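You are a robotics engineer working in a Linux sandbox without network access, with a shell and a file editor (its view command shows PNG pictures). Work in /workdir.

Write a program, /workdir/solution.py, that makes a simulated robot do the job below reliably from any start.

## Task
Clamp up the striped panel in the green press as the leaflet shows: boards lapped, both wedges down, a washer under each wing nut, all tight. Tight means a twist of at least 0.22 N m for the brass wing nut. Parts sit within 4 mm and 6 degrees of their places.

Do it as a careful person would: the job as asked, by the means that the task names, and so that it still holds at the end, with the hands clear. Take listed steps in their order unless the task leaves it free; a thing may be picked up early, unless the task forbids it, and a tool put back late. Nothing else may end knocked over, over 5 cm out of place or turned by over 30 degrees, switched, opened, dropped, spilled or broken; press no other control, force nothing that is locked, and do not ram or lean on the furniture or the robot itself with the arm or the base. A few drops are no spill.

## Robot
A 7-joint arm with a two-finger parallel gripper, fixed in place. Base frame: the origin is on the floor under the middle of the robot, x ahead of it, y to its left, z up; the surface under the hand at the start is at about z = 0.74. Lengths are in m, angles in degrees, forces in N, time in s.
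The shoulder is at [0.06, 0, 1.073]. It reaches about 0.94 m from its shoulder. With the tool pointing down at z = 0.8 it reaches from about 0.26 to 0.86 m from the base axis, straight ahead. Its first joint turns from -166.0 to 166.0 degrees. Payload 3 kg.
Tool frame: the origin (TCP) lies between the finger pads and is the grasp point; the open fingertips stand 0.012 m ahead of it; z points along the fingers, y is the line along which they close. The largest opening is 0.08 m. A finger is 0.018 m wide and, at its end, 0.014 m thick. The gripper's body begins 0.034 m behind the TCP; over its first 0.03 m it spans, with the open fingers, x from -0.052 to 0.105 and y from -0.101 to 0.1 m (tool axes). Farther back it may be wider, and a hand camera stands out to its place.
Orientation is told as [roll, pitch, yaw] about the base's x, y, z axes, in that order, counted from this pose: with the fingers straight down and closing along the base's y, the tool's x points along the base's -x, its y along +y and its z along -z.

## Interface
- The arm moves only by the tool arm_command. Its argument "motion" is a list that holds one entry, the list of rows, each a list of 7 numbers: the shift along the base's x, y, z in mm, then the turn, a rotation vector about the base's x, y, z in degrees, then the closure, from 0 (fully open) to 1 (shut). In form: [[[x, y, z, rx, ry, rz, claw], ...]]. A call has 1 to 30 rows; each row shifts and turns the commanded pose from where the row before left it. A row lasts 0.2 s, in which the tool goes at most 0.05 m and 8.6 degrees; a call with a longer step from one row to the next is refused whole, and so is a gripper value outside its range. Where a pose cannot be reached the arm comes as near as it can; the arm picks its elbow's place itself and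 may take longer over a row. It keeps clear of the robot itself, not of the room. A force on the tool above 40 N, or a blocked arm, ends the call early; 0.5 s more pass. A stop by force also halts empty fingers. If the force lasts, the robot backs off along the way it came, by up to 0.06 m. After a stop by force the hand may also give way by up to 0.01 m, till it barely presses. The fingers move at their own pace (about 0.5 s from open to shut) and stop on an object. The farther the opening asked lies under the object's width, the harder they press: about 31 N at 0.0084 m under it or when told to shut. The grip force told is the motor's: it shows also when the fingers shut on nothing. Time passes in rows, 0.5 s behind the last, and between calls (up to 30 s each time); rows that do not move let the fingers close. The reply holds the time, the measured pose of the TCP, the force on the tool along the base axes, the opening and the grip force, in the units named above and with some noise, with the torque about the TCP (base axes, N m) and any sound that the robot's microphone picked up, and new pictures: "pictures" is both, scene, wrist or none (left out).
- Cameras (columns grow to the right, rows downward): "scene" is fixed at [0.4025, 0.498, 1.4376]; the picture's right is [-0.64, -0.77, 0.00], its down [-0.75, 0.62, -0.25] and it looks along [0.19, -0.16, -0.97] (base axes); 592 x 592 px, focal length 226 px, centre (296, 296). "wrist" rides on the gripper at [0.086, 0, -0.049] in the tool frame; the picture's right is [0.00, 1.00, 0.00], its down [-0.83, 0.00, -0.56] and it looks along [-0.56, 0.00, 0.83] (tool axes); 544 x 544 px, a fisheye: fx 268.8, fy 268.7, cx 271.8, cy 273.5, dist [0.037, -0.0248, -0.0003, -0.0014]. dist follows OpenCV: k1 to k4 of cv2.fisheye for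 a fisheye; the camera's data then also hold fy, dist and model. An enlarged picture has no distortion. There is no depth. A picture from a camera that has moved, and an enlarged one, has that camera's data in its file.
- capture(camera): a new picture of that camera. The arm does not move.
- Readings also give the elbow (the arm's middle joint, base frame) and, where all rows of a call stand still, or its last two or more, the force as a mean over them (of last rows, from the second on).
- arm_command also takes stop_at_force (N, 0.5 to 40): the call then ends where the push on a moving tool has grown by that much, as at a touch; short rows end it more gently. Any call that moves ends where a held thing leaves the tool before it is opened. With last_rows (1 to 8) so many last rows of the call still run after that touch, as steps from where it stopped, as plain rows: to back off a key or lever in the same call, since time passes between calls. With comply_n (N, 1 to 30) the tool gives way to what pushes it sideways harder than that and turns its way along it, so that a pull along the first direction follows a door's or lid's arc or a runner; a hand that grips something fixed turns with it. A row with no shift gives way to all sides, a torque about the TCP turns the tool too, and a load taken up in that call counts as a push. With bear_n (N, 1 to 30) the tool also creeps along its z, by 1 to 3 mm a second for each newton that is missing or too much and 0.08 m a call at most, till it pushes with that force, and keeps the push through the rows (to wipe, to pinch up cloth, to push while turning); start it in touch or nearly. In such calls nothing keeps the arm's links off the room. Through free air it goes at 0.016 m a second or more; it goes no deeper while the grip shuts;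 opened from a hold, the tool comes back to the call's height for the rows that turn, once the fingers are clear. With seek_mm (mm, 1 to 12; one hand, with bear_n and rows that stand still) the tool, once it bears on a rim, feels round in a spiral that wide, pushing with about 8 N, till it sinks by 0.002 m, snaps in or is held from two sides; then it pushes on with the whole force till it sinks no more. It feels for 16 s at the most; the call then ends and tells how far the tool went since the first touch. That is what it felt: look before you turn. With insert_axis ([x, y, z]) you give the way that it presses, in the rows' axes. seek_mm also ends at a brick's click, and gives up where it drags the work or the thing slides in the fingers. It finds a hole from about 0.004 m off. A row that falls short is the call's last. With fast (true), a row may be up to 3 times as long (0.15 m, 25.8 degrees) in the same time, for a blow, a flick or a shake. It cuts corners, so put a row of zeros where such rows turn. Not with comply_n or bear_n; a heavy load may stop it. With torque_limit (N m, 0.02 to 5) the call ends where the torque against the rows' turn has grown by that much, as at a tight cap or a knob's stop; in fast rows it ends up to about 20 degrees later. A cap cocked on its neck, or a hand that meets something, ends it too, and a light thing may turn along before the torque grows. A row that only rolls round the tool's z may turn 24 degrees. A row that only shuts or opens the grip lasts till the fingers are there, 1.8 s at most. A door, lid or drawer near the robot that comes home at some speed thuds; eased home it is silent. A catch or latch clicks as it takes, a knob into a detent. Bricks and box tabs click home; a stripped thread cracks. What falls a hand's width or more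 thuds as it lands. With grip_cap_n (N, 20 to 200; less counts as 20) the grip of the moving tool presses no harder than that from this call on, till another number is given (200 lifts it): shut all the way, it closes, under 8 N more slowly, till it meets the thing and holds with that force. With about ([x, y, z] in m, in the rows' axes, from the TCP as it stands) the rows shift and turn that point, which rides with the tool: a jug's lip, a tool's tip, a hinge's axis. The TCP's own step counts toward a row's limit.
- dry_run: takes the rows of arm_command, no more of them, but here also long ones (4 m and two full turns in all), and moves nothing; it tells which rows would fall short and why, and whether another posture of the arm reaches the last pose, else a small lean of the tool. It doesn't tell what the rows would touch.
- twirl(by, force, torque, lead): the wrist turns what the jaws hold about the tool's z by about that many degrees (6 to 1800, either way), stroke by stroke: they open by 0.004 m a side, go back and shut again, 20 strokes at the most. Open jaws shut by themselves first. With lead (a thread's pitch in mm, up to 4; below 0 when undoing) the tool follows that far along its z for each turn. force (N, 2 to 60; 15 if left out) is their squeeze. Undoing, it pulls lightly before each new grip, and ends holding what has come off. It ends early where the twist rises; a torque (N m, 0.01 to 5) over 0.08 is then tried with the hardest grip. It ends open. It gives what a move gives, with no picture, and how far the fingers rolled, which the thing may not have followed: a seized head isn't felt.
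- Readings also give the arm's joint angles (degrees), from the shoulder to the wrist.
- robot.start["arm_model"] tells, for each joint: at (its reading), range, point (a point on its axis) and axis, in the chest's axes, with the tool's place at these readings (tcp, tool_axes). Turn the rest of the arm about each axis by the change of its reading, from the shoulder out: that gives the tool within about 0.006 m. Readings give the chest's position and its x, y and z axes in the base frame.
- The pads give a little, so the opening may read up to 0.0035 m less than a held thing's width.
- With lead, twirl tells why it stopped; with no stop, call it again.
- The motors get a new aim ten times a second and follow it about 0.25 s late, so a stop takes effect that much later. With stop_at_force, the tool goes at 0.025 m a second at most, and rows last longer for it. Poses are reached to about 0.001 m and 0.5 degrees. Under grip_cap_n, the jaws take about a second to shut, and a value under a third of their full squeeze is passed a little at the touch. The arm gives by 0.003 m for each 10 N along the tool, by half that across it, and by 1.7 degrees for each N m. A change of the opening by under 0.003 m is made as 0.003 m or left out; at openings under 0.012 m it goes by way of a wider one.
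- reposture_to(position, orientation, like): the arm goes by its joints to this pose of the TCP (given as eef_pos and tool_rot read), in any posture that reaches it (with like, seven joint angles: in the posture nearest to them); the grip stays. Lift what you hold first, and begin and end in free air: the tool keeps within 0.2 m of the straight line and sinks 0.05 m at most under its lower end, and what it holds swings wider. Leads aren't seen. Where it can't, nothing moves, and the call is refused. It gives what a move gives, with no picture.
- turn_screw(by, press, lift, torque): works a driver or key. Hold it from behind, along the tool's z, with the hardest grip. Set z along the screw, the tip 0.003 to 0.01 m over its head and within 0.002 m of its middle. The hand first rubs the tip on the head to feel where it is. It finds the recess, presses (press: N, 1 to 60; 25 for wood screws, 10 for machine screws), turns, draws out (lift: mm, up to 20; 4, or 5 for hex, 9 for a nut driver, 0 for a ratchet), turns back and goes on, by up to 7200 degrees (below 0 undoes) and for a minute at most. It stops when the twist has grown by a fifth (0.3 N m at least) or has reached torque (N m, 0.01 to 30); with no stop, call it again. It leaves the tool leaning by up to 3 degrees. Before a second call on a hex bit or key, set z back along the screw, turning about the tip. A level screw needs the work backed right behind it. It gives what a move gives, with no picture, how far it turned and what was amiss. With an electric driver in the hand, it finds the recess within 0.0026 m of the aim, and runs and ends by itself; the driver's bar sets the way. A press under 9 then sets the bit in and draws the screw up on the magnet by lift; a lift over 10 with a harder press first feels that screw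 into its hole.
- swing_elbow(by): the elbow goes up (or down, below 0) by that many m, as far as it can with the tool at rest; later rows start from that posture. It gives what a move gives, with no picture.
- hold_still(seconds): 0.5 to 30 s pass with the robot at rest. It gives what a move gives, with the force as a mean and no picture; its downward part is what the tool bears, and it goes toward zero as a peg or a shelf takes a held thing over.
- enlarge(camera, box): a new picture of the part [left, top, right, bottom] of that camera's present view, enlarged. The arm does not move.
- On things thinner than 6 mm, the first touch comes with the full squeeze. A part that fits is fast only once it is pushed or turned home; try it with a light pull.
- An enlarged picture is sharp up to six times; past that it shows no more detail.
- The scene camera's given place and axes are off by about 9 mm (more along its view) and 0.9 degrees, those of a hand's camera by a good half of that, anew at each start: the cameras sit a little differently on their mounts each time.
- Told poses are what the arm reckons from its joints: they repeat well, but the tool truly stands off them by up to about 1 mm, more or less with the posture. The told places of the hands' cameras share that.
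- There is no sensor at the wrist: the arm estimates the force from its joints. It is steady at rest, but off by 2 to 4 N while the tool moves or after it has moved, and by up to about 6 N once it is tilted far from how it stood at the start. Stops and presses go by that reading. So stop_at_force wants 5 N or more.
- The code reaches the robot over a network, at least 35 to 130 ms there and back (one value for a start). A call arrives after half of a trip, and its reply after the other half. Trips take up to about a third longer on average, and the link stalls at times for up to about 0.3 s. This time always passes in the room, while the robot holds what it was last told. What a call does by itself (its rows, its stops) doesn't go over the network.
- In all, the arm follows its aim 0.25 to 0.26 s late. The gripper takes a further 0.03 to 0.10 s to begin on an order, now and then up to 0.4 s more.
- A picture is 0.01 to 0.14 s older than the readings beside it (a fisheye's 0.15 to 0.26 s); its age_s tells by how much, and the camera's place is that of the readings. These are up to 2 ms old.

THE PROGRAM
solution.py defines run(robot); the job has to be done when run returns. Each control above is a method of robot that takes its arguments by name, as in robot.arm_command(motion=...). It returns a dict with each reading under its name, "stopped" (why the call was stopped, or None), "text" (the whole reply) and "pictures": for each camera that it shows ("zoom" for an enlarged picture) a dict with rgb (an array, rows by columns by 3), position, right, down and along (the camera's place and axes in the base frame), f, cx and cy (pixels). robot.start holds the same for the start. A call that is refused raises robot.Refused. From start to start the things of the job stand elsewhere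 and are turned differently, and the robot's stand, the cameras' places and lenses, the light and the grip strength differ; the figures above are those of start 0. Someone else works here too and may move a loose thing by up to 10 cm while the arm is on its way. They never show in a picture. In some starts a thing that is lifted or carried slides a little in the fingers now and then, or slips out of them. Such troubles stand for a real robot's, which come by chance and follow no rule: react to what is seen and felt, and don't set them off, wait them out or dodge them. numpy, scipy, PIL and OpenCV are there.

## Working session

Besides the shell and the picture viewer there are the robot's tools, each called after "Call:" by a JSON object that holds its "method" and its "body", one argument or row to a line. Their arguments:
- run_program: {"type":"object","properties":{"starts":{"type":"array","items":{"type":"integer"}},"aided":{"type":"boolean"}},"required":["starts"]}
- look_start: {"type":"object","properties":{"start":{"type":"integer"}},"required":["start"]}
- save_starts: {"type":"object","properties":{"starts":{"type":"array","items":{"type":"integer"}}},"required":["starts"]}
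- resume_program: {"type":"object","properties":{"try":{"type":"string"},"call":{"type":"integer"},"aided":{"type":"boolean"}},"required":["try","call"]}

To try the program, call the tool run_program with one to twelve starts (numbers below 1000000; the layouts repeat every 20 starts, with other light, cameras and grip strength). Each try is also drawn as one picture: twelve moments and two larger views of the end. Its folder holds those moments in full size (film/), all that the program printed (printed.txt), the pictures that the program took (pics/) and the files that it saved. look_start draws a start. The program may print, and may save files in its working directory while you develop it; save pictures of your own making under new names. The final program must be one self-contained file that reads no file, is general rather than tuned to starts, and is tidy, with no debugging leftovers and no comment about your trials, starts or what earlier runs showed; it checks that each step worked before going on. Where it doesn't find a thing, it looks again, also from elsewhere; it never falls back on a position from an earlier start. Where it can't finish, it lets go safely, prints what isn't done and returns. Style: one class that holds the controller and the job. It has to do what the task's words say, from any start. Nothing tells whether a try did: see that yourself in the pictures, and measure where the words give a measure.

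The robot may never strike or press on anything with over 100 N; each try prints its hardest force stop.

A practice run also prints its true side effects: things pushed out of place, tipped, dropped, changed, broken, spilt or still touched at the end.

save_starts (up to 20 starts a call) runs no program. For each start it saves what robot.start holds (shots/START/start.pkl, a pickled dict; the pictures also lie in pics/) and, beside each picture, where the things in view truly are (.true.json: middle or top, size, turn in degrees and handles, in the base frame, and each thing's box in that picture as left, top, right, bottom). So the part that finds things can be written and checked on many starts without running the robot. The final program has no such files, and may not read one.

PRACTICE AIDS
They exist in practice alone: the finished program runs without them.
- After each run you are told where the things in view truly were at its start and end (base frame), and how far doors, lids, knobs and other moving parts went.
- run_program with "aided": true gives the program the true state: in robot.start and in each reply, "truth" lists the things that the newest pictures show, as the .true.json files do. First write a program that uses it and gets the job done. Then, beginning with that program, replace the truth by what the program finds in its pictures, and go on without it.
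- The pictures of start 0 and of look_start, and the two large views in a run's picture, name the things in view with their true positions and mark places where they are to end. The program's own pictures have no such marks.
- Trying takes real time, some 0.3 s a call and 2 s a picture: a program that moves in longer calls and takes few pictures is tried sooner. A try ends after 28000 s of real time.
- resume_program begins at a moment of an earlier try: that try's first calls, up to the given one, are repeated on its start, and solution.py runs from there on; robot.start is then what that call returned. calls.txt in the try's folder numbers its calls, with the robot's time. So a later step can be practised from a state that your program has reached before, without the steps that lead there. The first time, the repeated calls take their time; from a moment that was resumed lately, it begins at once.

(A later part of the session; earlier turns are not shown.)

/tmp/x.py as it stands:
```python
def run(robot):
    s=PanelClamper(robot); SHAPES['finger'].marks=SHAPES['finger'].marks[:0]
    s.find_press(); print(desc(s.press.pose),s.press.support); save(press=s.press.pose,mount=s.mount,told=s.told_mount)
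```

```bash
cd /workdir; grep "^==\|^A try" runs/029_start34/out.txt | cut -c1-90 | awk '{printf "%s; ", $0} END {print ""}'; grep -n "plan nut" runs/029_start34/out.txt | cut -c1-60; awk '/plan nut/{f=1} f' runs/029_start34/out.txt | head -48 | cut -c1-150
```

```text
== call 154 t=227 cpu=21 real=303 stock {}; A try with the caul failed: the arm was stopped on its way: stopped in row 4: the held thi; == call 200 t=291 cpu=25 real=404 caul; == call 225 t=326 cpu=28 real=462 caul; == call 251 t=361 cpu=28 real=513 first board; == call 272 t=392 cpu=29 real=557 lapped board; == call 299 t=426 cpu=30 real=608 lapped board; == call 324 t=457 cpu=31 real=664 lapped board; == call 349 t=488 cpu=32 real=719 lapped board; == call 382 t=535 cpu=33 real=793 last board; == call 406 t=567 cpu=33 real=862 wedge; == call 446 t=628 cpu=34 real=984 wedge; == call 483 t=682 cpu=35 real=1084 caul; == call 530 t=754 cpu=39 real=1203 caul; == call 551 t=782 cpu=40 real=1255 washer; == call 576 t=811 cpu=41 real=1327 washer; == call 601 t=843 cpu=42 real=1397 washer; == call 626 t=878 cpu=43 real=1470 washer; == call 729 t=1014 cpu=46 real=1983 nut; == call 829 t=1157 cpu=50 real=2570 nut; == call 928 t=1294 cpu=53 real=3166 nut; == call 1039 t=1453 cpu=58 real=3678 nut; == call 1901 t=2343 cpu=70 real=9036 end; 
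189:  plan nut [406.39 -26.58  -5.78] [ -0.4   0.1 180. ] gr
190:  plan nut [406.59 -66.06  -5.82] [ -0.2   0.2 179.8] gr
210:  plan nut [406.16 -25.8   -5.78] [  -0.4    0.1 -179.9]
211:  plan nut [ 406.5  -104.9    -5.73] [ -0.2   0.1 180. ]
230:  plan nut [406.61 -25.67  -5.78] [  -0.4    0.1 -180. ]
231:  plan nut [ 399.92 -184.28  -13.37] [-0.  -0.2 -0.9] no
251:  plan nut [ 400.42 -183.34  -13.37] [-0.  -0.2 -0.8] no
252:  plan nut [ 400.42 -183.34  -13.37] [-0.  -0.2 -0.8] gr
256:  plan nut [296.57  39.55  -6.03] [  -0.4   -0.1 -179.2]
  plan nut [406.39 -26.58  -5.78] [ -0.4   0.1 180. ] grip [ 0.   0.  12.5] [180.    0.  157.5] slack 3.2 drop 0.0 risk 2.2 cost 3.0 to [132.   56.   
  plan nut [406.59 -66.06  -5.82] [ -0.2   0.2 179.8] grip [ 0.   0.  10.5] [180.   0. 180.] slack 3.2 drop 0.0 risk 0.3 cost 0.6 to [132.   56.   63.
  [629] again [ 0.26 -0.06  0.04] rot 0.5 sup 0.77
     press moved [ 0.08 -0.3 ] sup 0.61
     press moved [0.3  0.03] sup 0.60
  [640] in hand [ 0.92 -0.07 -0.23] [-0.05  0.19  0.06] sup [0.69 0.69 0.69 0.69 0.69 0.69] open 18.0 
   [646] arm_command stopped: stopped in row 5: the force on the tool changed by as much as was aske [0.5381, 0.0773, 0.8335] [-0.3, -1.3, 1.1] [-0.01
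    [646] insert  [131.29  55.56  73.3 ] [179.7   0.2  45.1] [-0.3 -1.3  1.1] Tz 0.06 open 18.0
    [650] nut gap 6.80 yaw off -22 sup 0.76 0.81 washer z 47.91
    [658] nut gap 6.33 yaw off 0 sup 0.81 0.79 washer z 47.51
    [666] nut gap 5.72 yaw off 0 sup 0.78 0.77 washer z 47.52
    [673] nut gap 5.01 yaw off 0 sup 0.79 0.82 washer z 47.86
    [680] nut gap 4.37 yaw off 0 sup 0.78 0.81 washer z 47.88
    [687] nut gap 3.69 yaw off 0 sup 0.76 0.84 washer z 48.01
    [694] nut gap 3.17 yaw off 0 sup 0.77 0.81 washer z 47.70
    [701] nut gap 2.60 yaw off 0 sup 0.77 0.79 washer z 47.62
    [708] nut gap 1.73 yaw off 1 sup 0.80 0.82 washer z 47.70
    [715] nut gap 1.23 yaw off 1 sup 0.78 0.79 washer z 47.35
    [722] nut gap 0.64 yaw off -0 sup 0.80 0.79 washer z 47.37
    [729] nut gap -0.07 yaw off -0 sup 0.80 0.84 washer z 47.82
== call 729 t=1014 cpu=46 real=1983 nut
  plan nut [406.16 -25.8   -5.78] [  -0.4    0.1 -179.9] grip [ 0.   0.  12.5] [180.    0.  -22.5] slack 5.0 drop 0.0 risk 2.2 cost 3.0 to [132.  -56.
  plan nut [ 406.5  -104.9    -5.73] [ -0.2   0.1 180. ] grip [ 0.   0.  10.5] [180.    0.  -22.5] slack 5.0 drop 0.0 risk 0.0 cost 0.1 to [132.  -56.
  [734] again [ 0.08  0.29 -0.05] rot 0.3 sup 0.82
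     press moved [-0.36 -0.55] sup 0.80
     press moved [-0.07  0.25] sup 0.80
  [746] in hand [-0.53 -0.07  0.88] [0.04 0.31 0.07] sup [0.79 0.78 0.78 0.79 0.79 0.78] open 17.2 
   [754] arm_command stopped: stopped in row 5: the force on the tool changed by as much as was aske [0.4274, 0.0606, 0.8341] [-0.3, -0.9, 0.2] [-0.08
    [754] insert  [132.41 -56.08  74.03] [179.8   0.6  37.9] [-0.3 -0.9  0.2] Tz 0.01 open 17.2
    [758] nut gap 6.61 yaw off -0 sup 0.79 0.78 washer z 47.68
    [766] nut gap 5.94 yaw off 0 sup 0.79 0.79 washer z 47.76
    [773] nut gap 5.22 yaw off -0 sup 0.81 0.82 washer z 48.27
    [780] nut gap 4.57 yaw off 0 sup 0.79 0.86 washer z 48.27
    [787] nut gap 3.92 yaw off 1 sup 0.78 0.84 washer z 48.04
    [794] nut gap 3.29 yaw off 0 sup 0.77 0.86 washer z 48.15
    [801] nut gap 2.64 yaw off 0 sup 0.77 0.87 washer z 48.23
    [808] nut gap 2.02 yaw off -0 sup 0.80 0.87 washer z 48.13
    [815] nut gap 1.41 yaw off 1 sup 0.78 0.83 washer z 47.89
    [822] nut gap 0.82 yaw off -0 sup 0.79 0.81 washer z 47.86
    [829] nut gap -0.02 yaw off -0 sup 0.68 0.84 washer z 49.09
== call 829 t=1157 cpu=50 real=2570 nut
  plan nut [406.61 -25.67  -5.78] [  -0.4    0.1 -180. ] grip [ 0.   0.  12.5] [180.    0.  157.5] slack 5.0 drop 0.0 risk 2.2 cost 2.9 to [-132.    5
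  plan nut [ 399.92 -184.28  -13.37] [-0.  -0.2 -0.9] none cpu 0.0
  [832] again [ 0.18 -0.39 -0.14] rot 0.4 sup 0.82
     press moved [0.3  0.05] sup 0.78
     press moved [-0.23  0.3 ] sup 0.78
  [843] in hand [ 1.06 -0.08  0.19] [-0.03  0.1   0.05] sup [0.76 0.76 0.76 0.77 0.76 0.77] open 16.8 
   [845] arm_command stopped: stopped in row 5: the force on the tool changed by as much as was aske [0.4994, 0.3385, 0.8361] [-0.7, -0.6, 1.0] [-0.08
```

```bash
cd /workdir && ls src dev && wc -l src/* && cat dev/build.sh dev/hook.py dev/full.py
```

```text
dev:
build.sh
cal.pkl
cmp.py
collect.py
data.py
ed.py
full.py
hook.py
ident.py
lib.py
meas.py
mont.py
off.py
plans.py
ready.py
show.py
slide.py
src4
src5
xlib.py

src:
a_geometry.py
b_vision.py
c_motion.py
d_find.py
e_arm.py
f_stock.py
g_handle.py
h_job.py
z_run.py
  316 src/a_geometry.py
  234 src/b_vision.py
  130 src/c_motion.py
  303 src/d_find.py
  207 src/e_arm.py
  148 src/f_stock.py
  367 src/g_handle.py
  216 src/h_job.py
    4 src/z_run.py
 1925 total
#!/bin/sh
# build.sh            -> final solution.py ; build.sh x.py -> with dev hook and x.py's run()
cd /workdir
if [ -n "$1" ]; then cat src/[a-y]_*.py dev/hook.py "$@" > solution.py; else cat src/[a-z]_*.py > solution.py; fi
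python3 -m py_compile solution.py


import pickle as _pk, time as _tm, os as _os, traceback as _tb
cv2.setNumThreads(1)
np.set_printoptions(precision=2,suppress=True,linewidth=170)
LOG=[]; NOTES=[]; CALLS=[0]; KEYS={'stopped','text','time_s','eef_pos','tool_rot','force','ft_torque','gripper_width','gripper_force','joint angles','elbow','chest position','chest axes','pictures'}
def desc(T): return f"{T[:3,3]*1e3} {Rotation.from_matrix(T[:3,:3]).as_euler('xyz',degrees=True).round(1)}"
class Counting:
    def __init__(s,r): s._r=r
    def __getattr__(s,n):
        a=getattr(s._r,n)
        if n in('start','Refused'): return a
        def f(**k):
            CALLS[0]+=1; r=a(**k)
            if r.get('stopped'): print('   [%d] %s stopped: %s'%(CALLS[0],n,r['stopped'][:70]),r.get('eef_pos'),r.get('force'),r.get('ft_torque'),r.get('gripper_width'))
            X={k:r[k] for k in set(r)-KEYS if not any(w in k for w in('mean force','stops so far','joints allow','times; it has','taken','stopped in row'))}
            if X: print('   [%d] extra:'%CALLS[0],str(X)[:230])
            return r
        return f
def _wrap(name,after=None,before=None):
    old=getattr(PanelClamper,name)
    def f(self,*a,**k):
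        t=_tm.process_time(); b=before(self,*a,**k) if before else None
        r=old(self,*a,**k)
        if after: after(self,r,b,_tm.process_time()-t,*a,**k)
        return r
    setattr(PanelClamper,name,f)
def _lk(self,v,b,t,*a,**k):
    LOG.append(SimpleNamespace(**{k:x for k,x in vars(v).items() if k in('f','centre','tool','camera','opening')},jpg=cv2.imencode('.jpg',v.rgb[...,::-1],[1,94])[1],tag=getattr(self,'tag',''),call=CALLS[0],parts=[]))
_wrap('look',_lk)
def _mark(*parts): LOG[-1].parts+=[(p.kind,p.pose.copy()) for p in parts]
def _tag(t):
    def f(self,*a,**k): self.tag=t if isinstance(t,str) else t(self,*a,**k)
    return f
def P(self,T): return desc(inverse(self.press.pose)@T)
_N={}
_identify=identify
def identify(group,rough,levels,views,others):
    p=_identify(group,rough,levels,views,others); _N.clear(); _N.update(rough=rough,levels=levels,others=[(o.kind,o.pose) for o in others],part=p); return p
_fit=fit; FITS=[]
def fit(part,*a,**k):
    r=_fit(part,*a,**k); FITS.append(part); del FITS[:-20]; return r
def _ex(self,r,b,t,name,rough):
    n=dict(_N); p=n.pop('part'); p=r or p; NOTES.append(dict(n,name=name,tag=self.tag,kind=p.kind,pose=p.pose,support=p.support,walnut=p.walnut))
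    print(f'[{CALLS[0]}]',self.tag,p.kind,'W' if p.walnut else '',P(self,p.pose),'sup %.2f'%p.support,np.array([x.merit for x in FITS[-8::2]]) if hasattr(p,'merit') else '','cpu %.1f'%t,'' if r else 'REJECTED')
_wrap('examine',_ex,_tag(lambda s,name,rough:f'{name}{len(NOTES)}'))
_wrap('survey',None,_tag(lambda s,*a:f'survey{CALLS[0]}'))
_wrap('find_press',lambda s,*a:print('press',desc(s.press.pose),'%.2f'%s.press.support),_tag('press'))
_wrap('find_press_again',None,_tag('press2'))
_wrap('locate_leaflet',lambda s,*a:print('leaflet',[(P(s,f.pose),round(f.support,2)) for f in s.furniture[2:]]),_tag('leaflet'))
def _sa(self,r,b,t,part): _mark(part); print(f'  [{CALLS[0]}] again',(part.pose-b)[:3,3]*1e3,'rot %.1f'%np.degrees(Rotation.from_matrix(part.pose[:3,:3]@b[:3,:3].T).magnitude()),'sup %.2f'%part.support)
def _sab(self,part): self.tag='again'; return part.pose.copy()
_wrap('see_again',_sa,_sab)
def _ih(self,r,b,t):
    p=self.held; _mark(p); LOG[-1].expected=b; self.tag='hover'; d=p.in_hand@p.grip.pose; print(f'  [{CALLS[0]}] in hand',d[:3,3]*1e3,Rotation.from_matrix(d[:3,:3]).as_rotvec(degrees=True),'sup',np.array([x.support for x in FITS[-6:]]),'open %.1f'%(self.opening*1e3),'SLID' if p.taken_as is not b else '')
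def _ihb(s): s.tag='hand'; return s.held.taken_as
_wrap('hover',None,_tag('hover'))
_wrap('see_in_hand',_ih,_ihb)
def _dr(self,r,b,t,view,*a,**k):
    q=view.tool[:3,3]; LOG[-1].parts.append(('press',self.press.pose)); print('     press moved',(apply(inverse(b),q)-apply(inverse(self.press.pose),q))[:2]*1e3,'sup %.2f'%FITS[-1].support)
_wrap('follow_press',_dr,lambda s,*a,**k:s.press.pose.copy())
def _sp(self,r,b,t,part,goal,*a,**k): _mark(part); print(f'  [{CALLS[0]}] placed',part.kind,P(self,part.pose),'sup %.2f'%part.support,'' if r else 'NOT OK')
_wrap('see_placed',_sp,_tag('placed'))
def _pl(self,r,b,t,part,*a,**k): print('  plan',part.kind,P(self,part.pose),'none' if r is None else f'grip {desc(r.grip.pose)} slack {r.slack*1e3:.1f} drop {r.drop*1e3:.1f} risk {r.risk:.1f} cost {r.cost:.1f} to {P(self,r.goal)}','cpu %.1f'%t)
_wrap('plan',_pl)
def _sn(self,r,b,t,nut): _mark(nut); print(f'    [{CALLS[0]}] nut gap %.2f'%(r*1e3),'yaw off %.0f'%wrapped(heading(nut.pose[:3,0])-b,180),'sup %.2f %.2f'%(nut.support,FITS[-1].support),'washer z %.2f'%((inverse(self.press.pose)@FITS[-1].pose)[2,3]*1e3))
def _snb(s,nut): s.tag='nut'; return heading(nut.pose[:3,0])
_wrap('see_nut',_sn,_snb)
def _st(t): return lambda s,r,*a,**k: print(f'    [{CALLS[0]}] {t}',r if isinstance(r,(bool,np.bool_)) else '',P(s,s.tool),np.array(s.reading['force']),'Tz %.2f'%s.reading['ft_torque'][2],'open %.1f'%(s.opening*1e3))
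for _n in('twist','insert','close_panel'): _wrap(_n,_st(_n))
_wrap('press_wedge',lambda s,r,b,t,w: print('  wedge',r,desc(w.seat)))
_wrap('install',lambda s,r,*a,**k: checkpoint(s,r.kind))
_wrap('get_ready',lambda s,r,*a,**k: checkpoint(s,'stock '+str({n:s.missing(n) for n in FAMILIES if s.missing(n)})))
def _slim(x):
    if isinstance(x,list): return [_slim(y) for y in x]
    if isinstance(x,SimpleNamespace) and hasattr(x,'kind'): return SimpleNamespace(**{k:v for k,v in vars(x).items() if k not in('shape','rivals')})
    return x
def _fat(x):
    if isinstance(x,list): return [_fat(y) for y in x]
    if isinstance(x,SimpleNamespace) and hasattr(x,'kind'): x.shape=SHAPES[x.kind]; x.number=next(NUMBERS)
    return x
T0=_tm.time()
def checkpoint(s,name=''):
    d={k:_slim(v) for k,v in vars(s).items() if k not in('robot','reading')}; d['lens']={k:v for k,v in s.lens.items() if k!='rgb'}
    d['reading']={k:v for k,v in s.reading.items() if k!='pictures'}
    _pk.dump(d,open(f'ck_{CALLS[0]}.pkl','wb')); print(f'== call {CALLS[0]} t={s.reading["time_s"]:.0f} cpu={_tm.process_time():.0f} real={_tm.time()-T0:.0f}',name)
def restore(robot,run,call,at=None):
    s=PanelClamper.__new__(PanelClamper)
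    for k,v in _pk.load(open(f'/workdir/runs/{run}/ck_{call}.pkl','rb')).items(): setattr(s,k,_fat(v))
    s.robot=Counting(robot); CALLS[0]=at or call
    if 'eef_pos' in robot.start: s.reading=robot.start
    return s
def save(s=None,**more):
    if s is not None and s.press: more.update(press=s.press.pose,mount=s.mount,furniture=[(f.kind,f.pose) for f in s.furniture])
    _pk.dump(dict(views=LOG,notes=NOTES,**more),open('log.pkl','wb'))
def quietly(s,job):
    import contextlib
    with open('out.txt','w',buffering=1) as out, contextlib.redirect_stdout(out):
        try: job()
        except Exception: print(_tb.format_exc().strip())
        finally: checkpoint(s,'end'); save(s)
    L=open('out.txt').read().splitlines(); print('failed tries',sum(l.startswith('A try') for l in L),'|',L[-2][:150],'|',L[-1])
def run(robot):
    s=PanelClamper(Counting(robot)); quietly(s,s.work)
```

```bash
cd /workdir && cat src/h_job.py src/z_run.py
```

```text
    # ------------------------------------------------------------ the panel and the wedges

    def lay_cauls(self, height):
        for y in (56, -56):
            self.install(order("caul", 0, y, height), self.put)

    def close_panel(self):
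        """Pushes the boards that are in the press together, against the fence."""
        boards = [part for part in self.placed if family_of(part.kind) == "board"]
        places = FIRST_BOARD_X + BOARD_PITCH * np.arange(len(boards))
        free = boards[-1].seat[0, 3] / MM + 38
        self.set_opening(0)
        self.travel(self.hand_at(free, 0, 55))
        self.lower(self.hand_at(free, 0, 30.5))
        self.move(self.hand_at(places[-1] + 29.5, 0, 30.5), stride=1.2, rest=2, stop_at_force=10)
        self.move(self.hand_at(free, 0, 30.5), self.hand_at(free, 0, 60), self.hand_at(places[-1], -10, 85),
                  stride=10, rest=2)
        for board, x in zip(boards, places):
            board.seat = pose((x * MM, *board.seat[1:3, 3]))
        self.placed.remove(boards[-1])
        closed = self.see_placed(boards[-1], boards[-1].seat)
        self.count_in(boards[-1])
        return closed

    def lay_panel(self):
        x = FIRST_BOARD_X
        for kind, walnut in PANEL:
            if kind == "last board":
                if not any(self.close_panel() for _ in range(2)):
                    raise Mishap("the boards did not close up")
                x = self.placed[-1].seat[0, 3] / MM + BOARD_PITCH
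            board = self.install(order(kind, x + BOARD_GAP, 0, 23.3, (0,), 9, walnut), self.put)
            x = max(board.seat[0, 3] / MM, x + BOARD_GAP / 2) + BOARD_PITCH

    def put_wedge(self, seat, most_drop):
        part = self.held
        self.insert(seat, most_drop, force=20, short=15 * MM)
        seat = shifted(seat, UP * ((self.tool @ part.in_hand)[2, 3] - (self.press.pose @ seat)[2, 3]))
        self.let_go()
        part.pose = self.press.pose @ seat
        return self.count_in(part)

    def press_wedge(self, wedge):
        """Presses a wedge down with the shut fingers; tells whether it is down."""
        x, y, z = wedge.seat[:3, 3] / MM
        self.set_opening(0)
        self.travel(self.hand_at(x, y, z + 48))
        for past in (5, 8, 10, 11):
            self.move(self.hand_at(x, y, WEDGE_DOWN - past), stride=1.5, rest=2)
            proud = apply(inverse(self.press.pose), self.tool[:3, 3])[2] / MM - WEDGE_DOWN
            self.move(shifted(self.tool, (past + proud + 4) * MM * UP), stride=10, rest=1)
            if proud < 1:
                break
        wedge.seat[2, 3] = (26.5 + max(proud, 0)) * MM
        wedge.pose = self.press.pose @ wedge.seat
        return abs(proud) < 3

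    def set_wedges(self):
        wedges = []
        for y in (22, -22):
            wedges.append(self.install(order("wedge", 97.4, y, 30, most_drop=8), self.put_wedge))
            self.press_wedge(wedges[-1])
        if not all([self.press_wedge(wedge) for wedge in wedges]):
            raise Mishap("a wedge does not go down")

    # ------------------------------------------------------------ the washers and the nuts

    def lay_washers(self):
        for x, y, _ in STUDS / MM:
            self.install(order("washer", x, y, 48.4, range(0, 360, 15), 8), self.put)

    def hand_on(self, nut, yaw, rise=0.0):
        return pose(nut.pose[:3, 3] + UP * (NUT_GRIP + rise), tool_axes(yaw))

    def stroke_left(self):
        """How far the wrist may still turn clockwise in this stroke."""
        return lean_and_yaw(self.tool)[1] - heading(self.tool[:3, 3]) - STROKE_END

    def roll(self, degrees, stride=22.5, **options):
        """Turns the hand about the vertical, clockwise if below 0."""
        count = int(np.ceil(abs(degrees) / stride))
        return self.command([(0, 0, 0, 0, 0, degrees / count) for _ in range(count)], **options)

    def grip_nut(self, nut):
        """Shuts the fingers on the flats of a nut's hub, wound back for a stroke."""
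        least = heading(nut.pose[:3, 3]) + STROKE_END + 45
        yaw = least + (heading(nut.pose[:3, 0]) - NUT_FLATS - least) % 180
        if np.linalg.norm((self.tool - nut.pose)[:2, 3]) > 0.01:
            self.set_opening(0.03)
            self.travel(self.hand_on(nut, yaw, 0.03), rest=2)
            self.see_nut(nut)
            yaw += wrapped(heading(nut.pose[:3, 0]) - NUT_FLATS - yaw, 180)
            self.move(self.hand_on(nut, yaw, 0.025))
            self.lower(self.hand_on(nut, yaw, 3 * MM))
        else:
            self.roll(yaw - lean_and_yaw(self.tool)[1])
        self.move(self.hand_on(nut, yaw))
        self.set_opening(0)
        if not 0.014 < self.opening < 0.021:
            raise Mishap("the fingers did not close on a nut's hub")

    def release_nut(self, nut, opening=0.05):
        yaw = lean_and_yaw(self.tool)[1]
        nut.pose = pose(nut.pose[:3, 3], turn(UP, yaw + NUT_FLATS))
        nut.seat = inverse(self.press.pose) @ nut.pose
        self.set_opening(opening)
        self.move(self.hand_on(nut, yaw, 3 * MM), rest=2)

    def see_nut(self, nut):
        """Finds a nut on its stud; returns the gap between it and its washer."""
        view = self.look(nut.pose[:3, 3] + block((-22, 22), (-22, 22), (-18, 18)) * MM)
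        under = min((part for part in self.placed if part.kind == "washer"),
                    key=lambda part: np.linalg.norm((part.pose - nut.pose)[:3, 3]))
        others = [part for part in self.fixed if part is not nut]
        guesses = [thing("nut", nut.pose @ pose(rotation=spin)) for spin in spins(UP, range(-60, 61, 5))]
        seen = search(guesses, [view], lattice((1, 1, 2), 1), 1, others)[:3]
        for guess in seen:
            fit(guess, [view], others, reach=2, doubt=spread((0.5, 0.5, 2), (0.1, 0.1, 5)), play=EXACT)
        seen = best_supported(seen)
        washer = thing("washer", pose((*seen.pose[:2, 3], under.pose[2, 3])))
        fit(washer, [view], [seen], reach=1.5, doubt=spread((0.25, 0.25, 1), 0.1), play=EXACT)
        nut.support = seen.support
        if seen.support < 0.35:
            raise Mishap("a nut does not stand on its stud")
        gap = (seen.pose - washer.pose)[2, 3] - 7.5 * MM
        nut.pose = pose((*nut.pose[:2, 3], under.pose[2, 3] + 7.5 * MM + gap), turn(UP, heading(seen.pose[:3, 0])))
        nut.seat = inverse(self.press.pose) @ nut.pose
        return gap

    def put_nut(self, seat, most_drop):
        """Starts the held nut on its stud and runs it down till it nearly meets its washer."""
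        nut = self.held
        self.insert(shifted(seat, -1.5 * MM * UP), most_drop, short=3.5 * MM)
        nut.pose, self.held, gap = self.press.pose @ seat, None, 7 * MM
        for _ in range(24):
            degrees = min(self.stroke_left(), (gap - NUT_GAP) / THREAD_PITCH * 360)
            self.roll(-degrees, torque_limit=0.5)
            nut.pose = shifted(nut.pose, -UP * THREAD_PITCH * degrees / 360)
            self.release_nut(nut)
            gap = self.see_nut(nut)
            if gap < NUT_GAP + 0.2 * MM:
                return self.count_in(nut)
            self.grip_nut(nut)
            if gap > 6.3 * MM:
                self.move(shifted(self.tool, -1.5 * MM * UP))
        raise Mishap("a nut does not run down its stud")

    def twist(self, torque):
        """Turns the gripped nut till it resists with a torque; tells whether it did within the stroke."""
        for _ in range(30):
            felt = self.reading["ft_torque"][2]
            if felt > torque:
                self.command([STILL])
                if self.reading["ft_torque"][2] > torque - 0.05:
                    return True
            if self.stroke_left() < 2:
                break
            self.roll(-self.stroke_left(), stride=4, torque_limit=max(0.15, torque + 0.05 - felt))
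        return False

    def tighten(self, nut, torque):
        self.move(shifted(self.tool, 0.03 * UP), stride=12)
        self.lift_elbow()
        for _ in range(8):
            self.grip_nut(nut)
            tight = self.twist(torque)
            self.release_nut(nut, 0.03 if tight else 0.05)
            gap = self.see_nut(nut)
            if tight and gap < 1.5 * MM:
                return
            self.set_opening(0.05)
        raise Mishap("a nut does not come tight")

    def screw_nuts(self):
        nuts = [self.install(order("nut", x, y, 63.1, range(0, 360, 15), 0), self.put_nut)
                for x, y, _ in STUDS / MM]
        for torque in NUT_TORQUES:
            for nut in nuts:
                self.tighten(nut, torque)

    # ------------------------------------------------------------ the job

    def get_ready(self):
        self.find_press()
        self.locate_leaflet()
        self.take_stock()
        self.furniture += [thing("washer bars", pose((*part.pose[:2, 3], WASHER_BAR_Z))) for part in self.loose
                           if part.kind == "washer" and lowest(part) > MAT_Z + 4 * MM]

    def stand_clear(self):
        with suppress(Mishap, self.robot.Refused):
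            self.free_hand()
        if self.press:
            with suppress(Mishap, self.robot.Refused):
                self.travel(self.hand_at(0, 0, 250))

    def steps(self):
        return [("finding the press and the parts", self.get_ready),
                ("the lower cauls", lambda: self.lay_cauls(8.3)),
                ("the boards", self.lay_panel),
                ("the wedges", self.set_wedges),
                ("the upper cauls", lambda: self.lay_cauls(38.3)),
                ("the washers", self.lay_washers),
                ("the wing nuts", self.screw_nuts)]

    def work(self):
        steps = self.steps()
        try:
            while steps:
                steps[0][1]()
                steps.pop(0)
            print("The panel is clamped up.")
        except (Mishap, self.robot.Refused) as trouble:
            print(f"Stopped because {trouble}. Not done: {', '.join(name for name, _ in steps)}.")
        self.stand_clear()


def run(robot):
    PanelClamper(robot).work()
```

```bash
cd /workdir && cat src/g_handle.py
```

```text
    # ------------------------------------------------------------ planning

    def obstacles(self, without=None):
        return [part for part in self.furniture + self.fixed + self.loose if part is not without]

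    def reaches(self, tool):
        """Whether the arm comes to a pose and to one before it, with reach to spare and its wrist clear."""
        outward = 5 * MM * unit(np.r_[tool[:2, 3] - self.chest[:2, 3], 0])
        for back in (APPROACH, 0):
            joints = self.joints_for(shifted(along_tool(tool, -back), outward))
            if joints is None or abs(joints[4]) > 115:
                return False
        wrist = thing("wrist", pose(apply(self.chest, arm_frames(self.arm, joints)[0][5])))
        return lowest(wrist) > BENCH_Z + 0.015 and all(gap_between(wrist, other) > 0.01
                                                      for other in self.obstacles())

    def pick_option(self, part, grip):
        """The slack of each finger and the risk of taking a part by a grip, or None."""
        tool = part.pose @ grip.pose
        lean = angle_between(tool[:3, 2], -UP)
        if lean > 60:
            return None
        obstacles = self.obstacles(without=part)
        gaps = {}
        for slack in (5 * MM, 3.2 * MM, 2 * MM):
            gaps[slack] = min(slack, hand_gap(tool, grip.width + 2 * slack, obstacles + [part]))
            if gaps[slack] > 0.7 * slack:
                break
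        slack = max(gaps, key=lambda slack: round(gaps[slack], 4))
        if gaps[slack] < 0.5 * MM:
            return None
        gap = min(gaps[slack], hand_gap(tool, grip.width, obstacles),
                  hand_gap(along_tool(tool, -0.012), grip.width + 2 * slack, obstacles))
        if gap < 0.5 * MM or not self.reaches(tool):
            return None
        shunned = sum(np.abs(tool - failed).max() < 0.02 for failed in self.failed_picks)
        return slack, lean / 30 + max(0.0, 3 - gap / MM) + 3 * shunned

    def release_height(self, part, tool, width, most):
        """How far over a pose the hand must let go of a part to touch nothing, or None."""
        obstacles = self.obstacles(without=part)

        def clear(rise):
            return all(hand_gap(shifted(tool, UP * rise), width + extra, obstacles, 2.2 * MM) >= 2.2 * MM
                       for extra in (2 * RELEASE_SLACK, 0))

        rises = np.arange(0, most + 0.1 * MM, 0.5 * MM)
        first = 0 if clear(0) else bisect_left(rises, True, key=clear) if clear(most) else None
        if first is None or first == len(rises) or not self.reaches(shifted(tool, UP * rises[first])):
            return None
        return rises[first]

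    def landing(self, part, grip, goals, most_drop, budget=np.inf, known=None):
        """The cheapest of some (goal, cost) pairs to bring a gripped part to, or None."""
        best, known = None, {} if known is None else known
        for goal, cost in sorted(goals, key=lambda pair: pair[1])[:48]:
            if cost >= budget:
                break
            tool = goal @ grip.pose
            key = tuple(tool.round(4).ravel())
            if key not in known:
                known[key] = self.release_height(part, tool, grip.width, most_drop)
            if known[key] is not None and cost + known[key] / (5 * MM) < budget:
                budget = cost + known[key] / (5 * MM)
                best = SimpleNamespace(part=part, grip=grip, goal=goal, drop=known[key], cost=budget)
        return best

    def plan(self, part, grips, goals_for, most_drop):
        """The cheapest way to take a part and to bring it to one of the goals for that grip, or None."""
        best, least, known = None, np.inf, {}
        for grip in sorted(grips, key=lambda grip: grip.cost):
            option = grip.cost < least and self.pick_option(part, grip)
            if option:
                slack, risk = option
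                plan = self.landing(part, grip, goals_for(grip), most_drop, least - grip.cost - risk, known)
                if plan:
                    plan.slack, plan.risk, plan.cost = slack, risk, plan.cost + grip.cost + risk
                    best, least = plan, plan.cost
        return best

    def plan_for_press(self, part, place):
        """Brings a part to its place with the camera looking ahead, or with a nut, ready for a half turn."""
        goals = [self.press.pose @ seat for seat in place.seats]
        facing = self.facing
        if part.kind == "nut":
            facing = heading(goals[0][:3, 3]) + STROKE_END + 180

        def goals_for(grip):
            return [(goal, abs(wrapped(heading(-(goal @ grip.pose)[:3, 0]) - facing)) / 120) for goal in goals]

        return self.plan(part, [grip for grip in GRIPS[part.kind] if grip.exact], goals_for, place.most_drop)

    def room_on(self, mat, part):
        """A function that tells how far points on a mat are from its edges and from other things."""
        step, corner = 4 * MM, SHAPES["mat"].points.max(0)[:2]

        def cells(points):
            return ((apply(inverse(mat.pose), points)[..., :2] + corner) / step + 1).astype(np.int32)

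        free = np.pad(np.ones((2 * corner[::-1] / step).astype(int), np.uint8), 1)
        for other in self.obstacles(without=part):
            if other.kind != "mat":
                cv2.fillConvexPoly(free, cv2.convexHull(cells(apply(other.pose, other.shape.points))), 0)
        room = cv2.distanceTransform(free, cv2.DIST_L2, 3) * step
        return lambda points: sample(room, cells(points), 0)

    def goals_aside(self, part):
        """A function that gives (goal, cost) pairs on the mats for a grip.

        The part is stood upright, or so nearly that it rights itself; failing that it is only moved.
        """
        rooms = [(apply(mat.pose, lattice((105, 150, 0), 15)), heading(mat.pose[:3, 0]), self.room_on(mat, part))
                 for mat in self.mats]
        outline = part.shape.skin[::1 + len(part.shape.skin) // 60]

        def best_spots(attitude, tool_yaw, cost):
            for spots, mat_yaw, room in rooms:
                turned = turn(UP, mat_yaw + tool_yaw) @ attitude
                gaps = room(spots[:, None] + outline @ turned.T).min(1)
                costs = (np.maximum(0.06 - gaps, 0) / 0.02 + np.abs(np.hypot(*spots.T[:2]) - 0.55) / 0.1
                         + np.linalg.norm(spots - part.pose[:3, 3], axis=1) / 0.3 + 99 * (gaps < 0.008))
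                spot = spots[costs.argmin()]
                twist = abs(wrapped(mat_yaw + tool_yaw - heading(spot) - 30)) / 180
                toward_robot = 3 * max(0.0, 0.3 - turned[:2, 2] @ unit(spot[:2])) * (turned[2, 2] < 0.5)
                if costs.min() < 99:
                    yield resting(part.kind, spot, turned, MAT_Z).pose, cost + costs.min() + twist + toward_robot

        def goals_for(grip):
            options = [(pitch, abs(grip.pitch - pitch) / 3) for pitch in
                       {np.clip(grip.pitch, -46 + ease, 61 - ease) for ease in range(0, 13, 3)}
                       if abs(grip.pitch - pitch) <= RIGHTS_ITSELF.get(part.kind, 0)]
            attitudes = [(tool_axes(0, pitch) @ grip.pose[:3, :3].T, cost) for pitch, cost in options]
            if not attitudes:
                tool_yaw = lean_and_yaw(part.pose @ grip.pose)[1]
                attitudes = [(turn(UP, -tool_yaw) @ part.pose[:3, :3], 30)]
            return [goal for attitude, cost in attitudes for tool_yaw in range(0, 360, 90)
                    for goal in best_spots(attitude, tool_yaw, cost)]

        return goals_for

    # ------------------------------------------------------------ handling

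    def lower(self, target, force=8):
        """Goes to a pose, the last stretch slowly; tells whether it got there without a touch."""
        way = target[:3, 3] - self.tool[:3, 3]
        near = shifted(target, -unit(way) * min(np.linalg.norm(way), 0.012))
        rows = rows_between(self.tool, near, 4.5) + rows_between(near, target, 2.5)
        return self.command(rows, stop_at_force=force)

    def look_at(self, part, margin=0.01, ahead=0.03):
        """A picture of a part, or of as much of it as is not farther ahead of the fingers than this."""
        points = apply(inverse(self.tool) @ part.pose, part.shape.skin)
        points = points[points[:, 0] > min(-ahead, points[:, 0].max() - 0.06)]
        return self.look(apply(self.tool, points + margin * unit(points - points.mean(0))))

    def see_again(self, part):
        """Corrects a part's pose by one more picture; tells whether it is still there."""
        fit(part, [self.look_at(part)], self.obstacles(without=part), reach=2.5,
            doubt=spread((1.5, 1.5, 0.4), (0.5, 0.5, 1.5)))
        return part.support > 0.35

    def pick(self, plan):
        part, grip = plan.part, plan.grip
        self.set_opening(grip.width + 2 * plan.slack)
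        self.travel(along_tool(part.pose @ grip.pose, -APPROACH), rest=2)
        self.loose.remove(part)
        self.wanted = part
        if not self.see_again(part):
            raise Mishap(f"the {part.kind} is no longer where it was")
        tool = part.pose @ grip.pose
        self.failed_picks.append(tool)
        self.move(along_tool(tool, -0.028), stride=15)
        if not self.lower(tool) or np.linalg.norm((self.tool - tool)[:3, 3]) > 2 * MM:
            raise Mishap(f"the fingers did not get round the {part.kind}")
        self.set_opening(0)
        if not -4.5 * MM < self.opening - grip.width < 2 * MM:
            raise Mishap(f"the fingers did not close on the {part.kind}")
        self.failed_picks.pop()
        part.taken_as = shifted(inverse(grip.pose), (inverse(self.tool) @ tool)[:3, 3] * (1, 0, 1))
        part.grip, part.in_hand, self.held = grip, part.taken_as, part
        if not self.move(shifted(self.tool, 0.015 * UP), stride=6):
            raise Mishap(f"the {part.kind} did not come up")

    def see_in_hand(self):
        """Finds how the held part sits in the fingers, which square it but may let it slide.

        Between two pictures the hand comes down a little, so that only the part keeps its place in them.
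        """
        part, views = self.held, []
        for step in (None, SIDESTEP):
            if step is not None:
                self.move(self.tool @ pose(step), stride=6, rest=2)
            if self.opening < 2.5 * MM:
                raise Mishap(f"the {part.kind} has slipped out of the fingers")
            views.append(self.look_at(thing(part.kind, self.tool @ part.taken_as), 0.014, 0.09))
        view = views[1]
        view.layers += views[0].layers
        part.pose = view.tool @ part.taken_as
        twists = spins((0, 1, 0), range(-24, 25, 3)) + spins(UP, (NUT_FLATS, -NUT_FLATS)) * (part.kind == "nut")
        doubts = spread((2, 0.3, 0.35), (0.3, 1.5, 0.3)), spread((4, 0.3, 4), (0.3, 5, 0.3))
        stayed = relocate(part, view, (), view.tool, twists, (12, 0, 9), doubts)
        if part.support < 0.2:
            raise Mishap(f"the {part.kind} does not sit well in the fingers")
        part.in_hand = inverse(view.tool) @ part.pose
        if not stayed:
            part.taken_as = part.in_hand

    def let_go(self):
        width, self.held = self.held.grip.width, None
        self.set_opening(width + 2 * RELEASE_SLACK)
        self.move(along_tool(self.tool, -APPROACH), stride=12, rest=2)

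    def lay_aside(self, plan):
        """Sets the held part down on a mat, and sees how it has come to lie."""
        part = self.held
        self.travel(shifted(plan.goal, UP * 0.04) @ plan.grip.pose, rest=2)
        with suppress(Mishap):
            self.see_in_hand()
        target = plan.goal @ inverse(part.in_hand)
        drop = self.release_height(part, target, part.grip.width, 4 * MM)
        self.lower(shifted(plan.goal, UP * plan.drop) @ plan.grip.pose if drop is None
                   else shifted(target, UP * drop))
        self.let_go()
        part.pose, self.wanted = plan.goal, None
        self.find_again(part)

    def fetch(self, place):
        """Takes a part for a place. One that can't be taken as the place needs it is laid aside first."""
        for _ in range(4):
            self.lift_elbow()
            parts = self.parts_for(place)
            if not parts:
                raise Mishap(f"no {place.kind} was found")
            parts = [part for part in parts if height_under(part.pose[:3, 3], self.fixed) > MAT_Z] or parts
            plans = []
            for part in parts:
                if all(plan.risk > 0.8 for plan in plans):
                    plans += filter(None, [self.plan_for_press(part, place)])
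            direct = bool(plans)
            for part in parts:
                if not plans:
                    plans += filter(None, [self.plan(part, GRIPS[part.kind], self.goals_aside(part), 3 * MM)])
            if not plans:
                self.wanted = parts[0]
                self.loose.remove(parts[0])
                raise Mishap(f"there is no way to take the {place.kind}")
            plan = min(plans, key=lambda plan: plan.cost)
            self.pick(plan)
            if direct:
                return inverse(self.press.pose) @ plan.goal
            self.lay_aside(plan)
        raise Mishap(f"the {place.kind} does not come to lie as it is needed")

    def free_hand(self):
        """After a mishap: sets down what is still held, opens the fingers and draws back."""
        self.command([STILL] * 2)
        part = self.held
        if part:
            part.pose = self.tool @ part.in_hand
        if part and self.opening > 2.5 * MM:
            self.move(shifted(self.tool, 0.02 * UP), stride=6)
            plan = self.landing(part, part.grip, self.goals_aside(part)(part.grip), 0.02)
            if plan is None:
                raise Mishap(f"there is no room to set the {part.kind} down")
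            self.lay_aside(plan)
        else:
            self.held = None
            if self.claw == 1 and self.opening > 2.5 * MM:
                self.set_opening(self.opening + 0.008)
            self.move(along_tool(self.tool, -APPROACH), stride=12)

    def recover(self):
        self.free_hand()
        self.set_opening(FULL_OPENING)
        self.find_press_again()
        part, self.wanted = self.wanted, None
        if part:
            self.find_again(part)

    def install(self, place, put):
        """Fetches a part and puts it in its place, trying anew after a mishap."""
        for attempt in range(ATTEMPTS):
            try:
                if attempt:
                    self.recover()
                return put(self.fetch(place), place.most_drop)
            except Mishap as mishap:
                print(f"A try with the {place.kind} failed: {mishap}.")
        raise Mishap(f"the {place.kind} could not be put in its place")

    # ------------------------------------------------------------ putting parts in

    def hand_at(self, x, y, z):
        """The tool's pose at a point of the press (mm), the fingers closing along the press."""
        return pose(apply(self.press.pose, np.array([x, y, z]) * MM),
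                    tool_axes(self.facing))

    def hover(self, seat):
        """Holds the part just over its seat; returns the tool's pose that would put it there."""
        part, rise = self.held, 0.0

        def tool_over_seat(height):
            return self.press.pose @ shifted(seat, UP * height) @ inverse(part.in_hand)

        def check_press():
            part.pose = self.tool @ part.in_hand
            view = self.look(apply(self.tool, block((-30, 75), (-60, 60), (5, 50)) * MM))
            if not self.follow_press(view, [part]):
                raise Mishap("the press is no longer where it was")

        while min(gap_between(self.carried(tool_over_seat(rise))[-1], other) for other in self.fixed) < 3 * MM:
            rise += MM
        self.travel(tool_over_seat(rise + 0.03), rest=2)
        check_press()
        for _ in range(3):
            before = part.in_hand
            self.move(tool_over_seat(rise + 0.012) @ pose(-SIDESTEP), stride=6, rest=2)
            check_press()
            self.see_in_hand()
            if angle_between(before[:3, 2], part.in_hand[:3, 2]) < 4:
                break
        self.move(tool_over_seat(rise + 0.006), tool_over_seat(rise), stride=6, rest=1)
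        self.settle(tool_over_seat(rise))
        return tool_over_seat(0)

    def insert(self, seat, most_drop, force=8, short=2 * MM):
        """Lowers the held part toward its seat, as far as the hand has room."""
        part = self.held
        for _ in range(3):
            seated = self.hover(seat)
            drop = self.release_height(part, seated, part.grip.width, most_drop + 2 * MM)
            if drop is None:
                raise Mishap(f"the {part.kind} has slid too far in the fingers")
            self.lower(shifted(seated, UP * drop), force)
            if self.tool[2, 3] < seated[2, 3] + drop + short:
                return
            self.move(shifted(self.tool, 0.01 * UP), stride=5)
        raise Mishap(f"the {part.kind} did not go in")

    def see_placed(self, part, seat):
        """Finds a part that was let go near its seat; tells whether it sits there."""
        part.pose = self.press.pose @ seat
        view = self.look(apply(self.tool, block((-60, 90), (-80, 80), (45, 80)) * MM))
        self.follow_press(view, [part])
        part.pose = self.press.pose @ seat
        fit(part, [view], self.fixed, reach=3, doubt=spread((2, 2, 0.7), 1), play=EXACT)
        return part.support > 0.33 and sits_at(part, self.press.pose @ seat)

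    def count_in(self, part):
        part.seat, self.wanted = inverse(self.press.pose) @ part.pose, None
        self.placed.append(part)
        return part

    def put(self, seat, most_drop):
        part = self.held
        self.insert(seat, most_drop)
        self.let_go()
        if not self.see_placed(part, seat):
            part.pose, self.wanted = self.press.pose @ seat, None
            self.find_again(part)
            seen = [other for other in self.loose if other.kind == part.kind and sits_at(other, part.pose)]
            if not seen:
                raise Mishap(f"the {part.kind} does not sit in its place")
            part = seen[0]
            self.loose.remove(part)
        return self.count_in(part)
```

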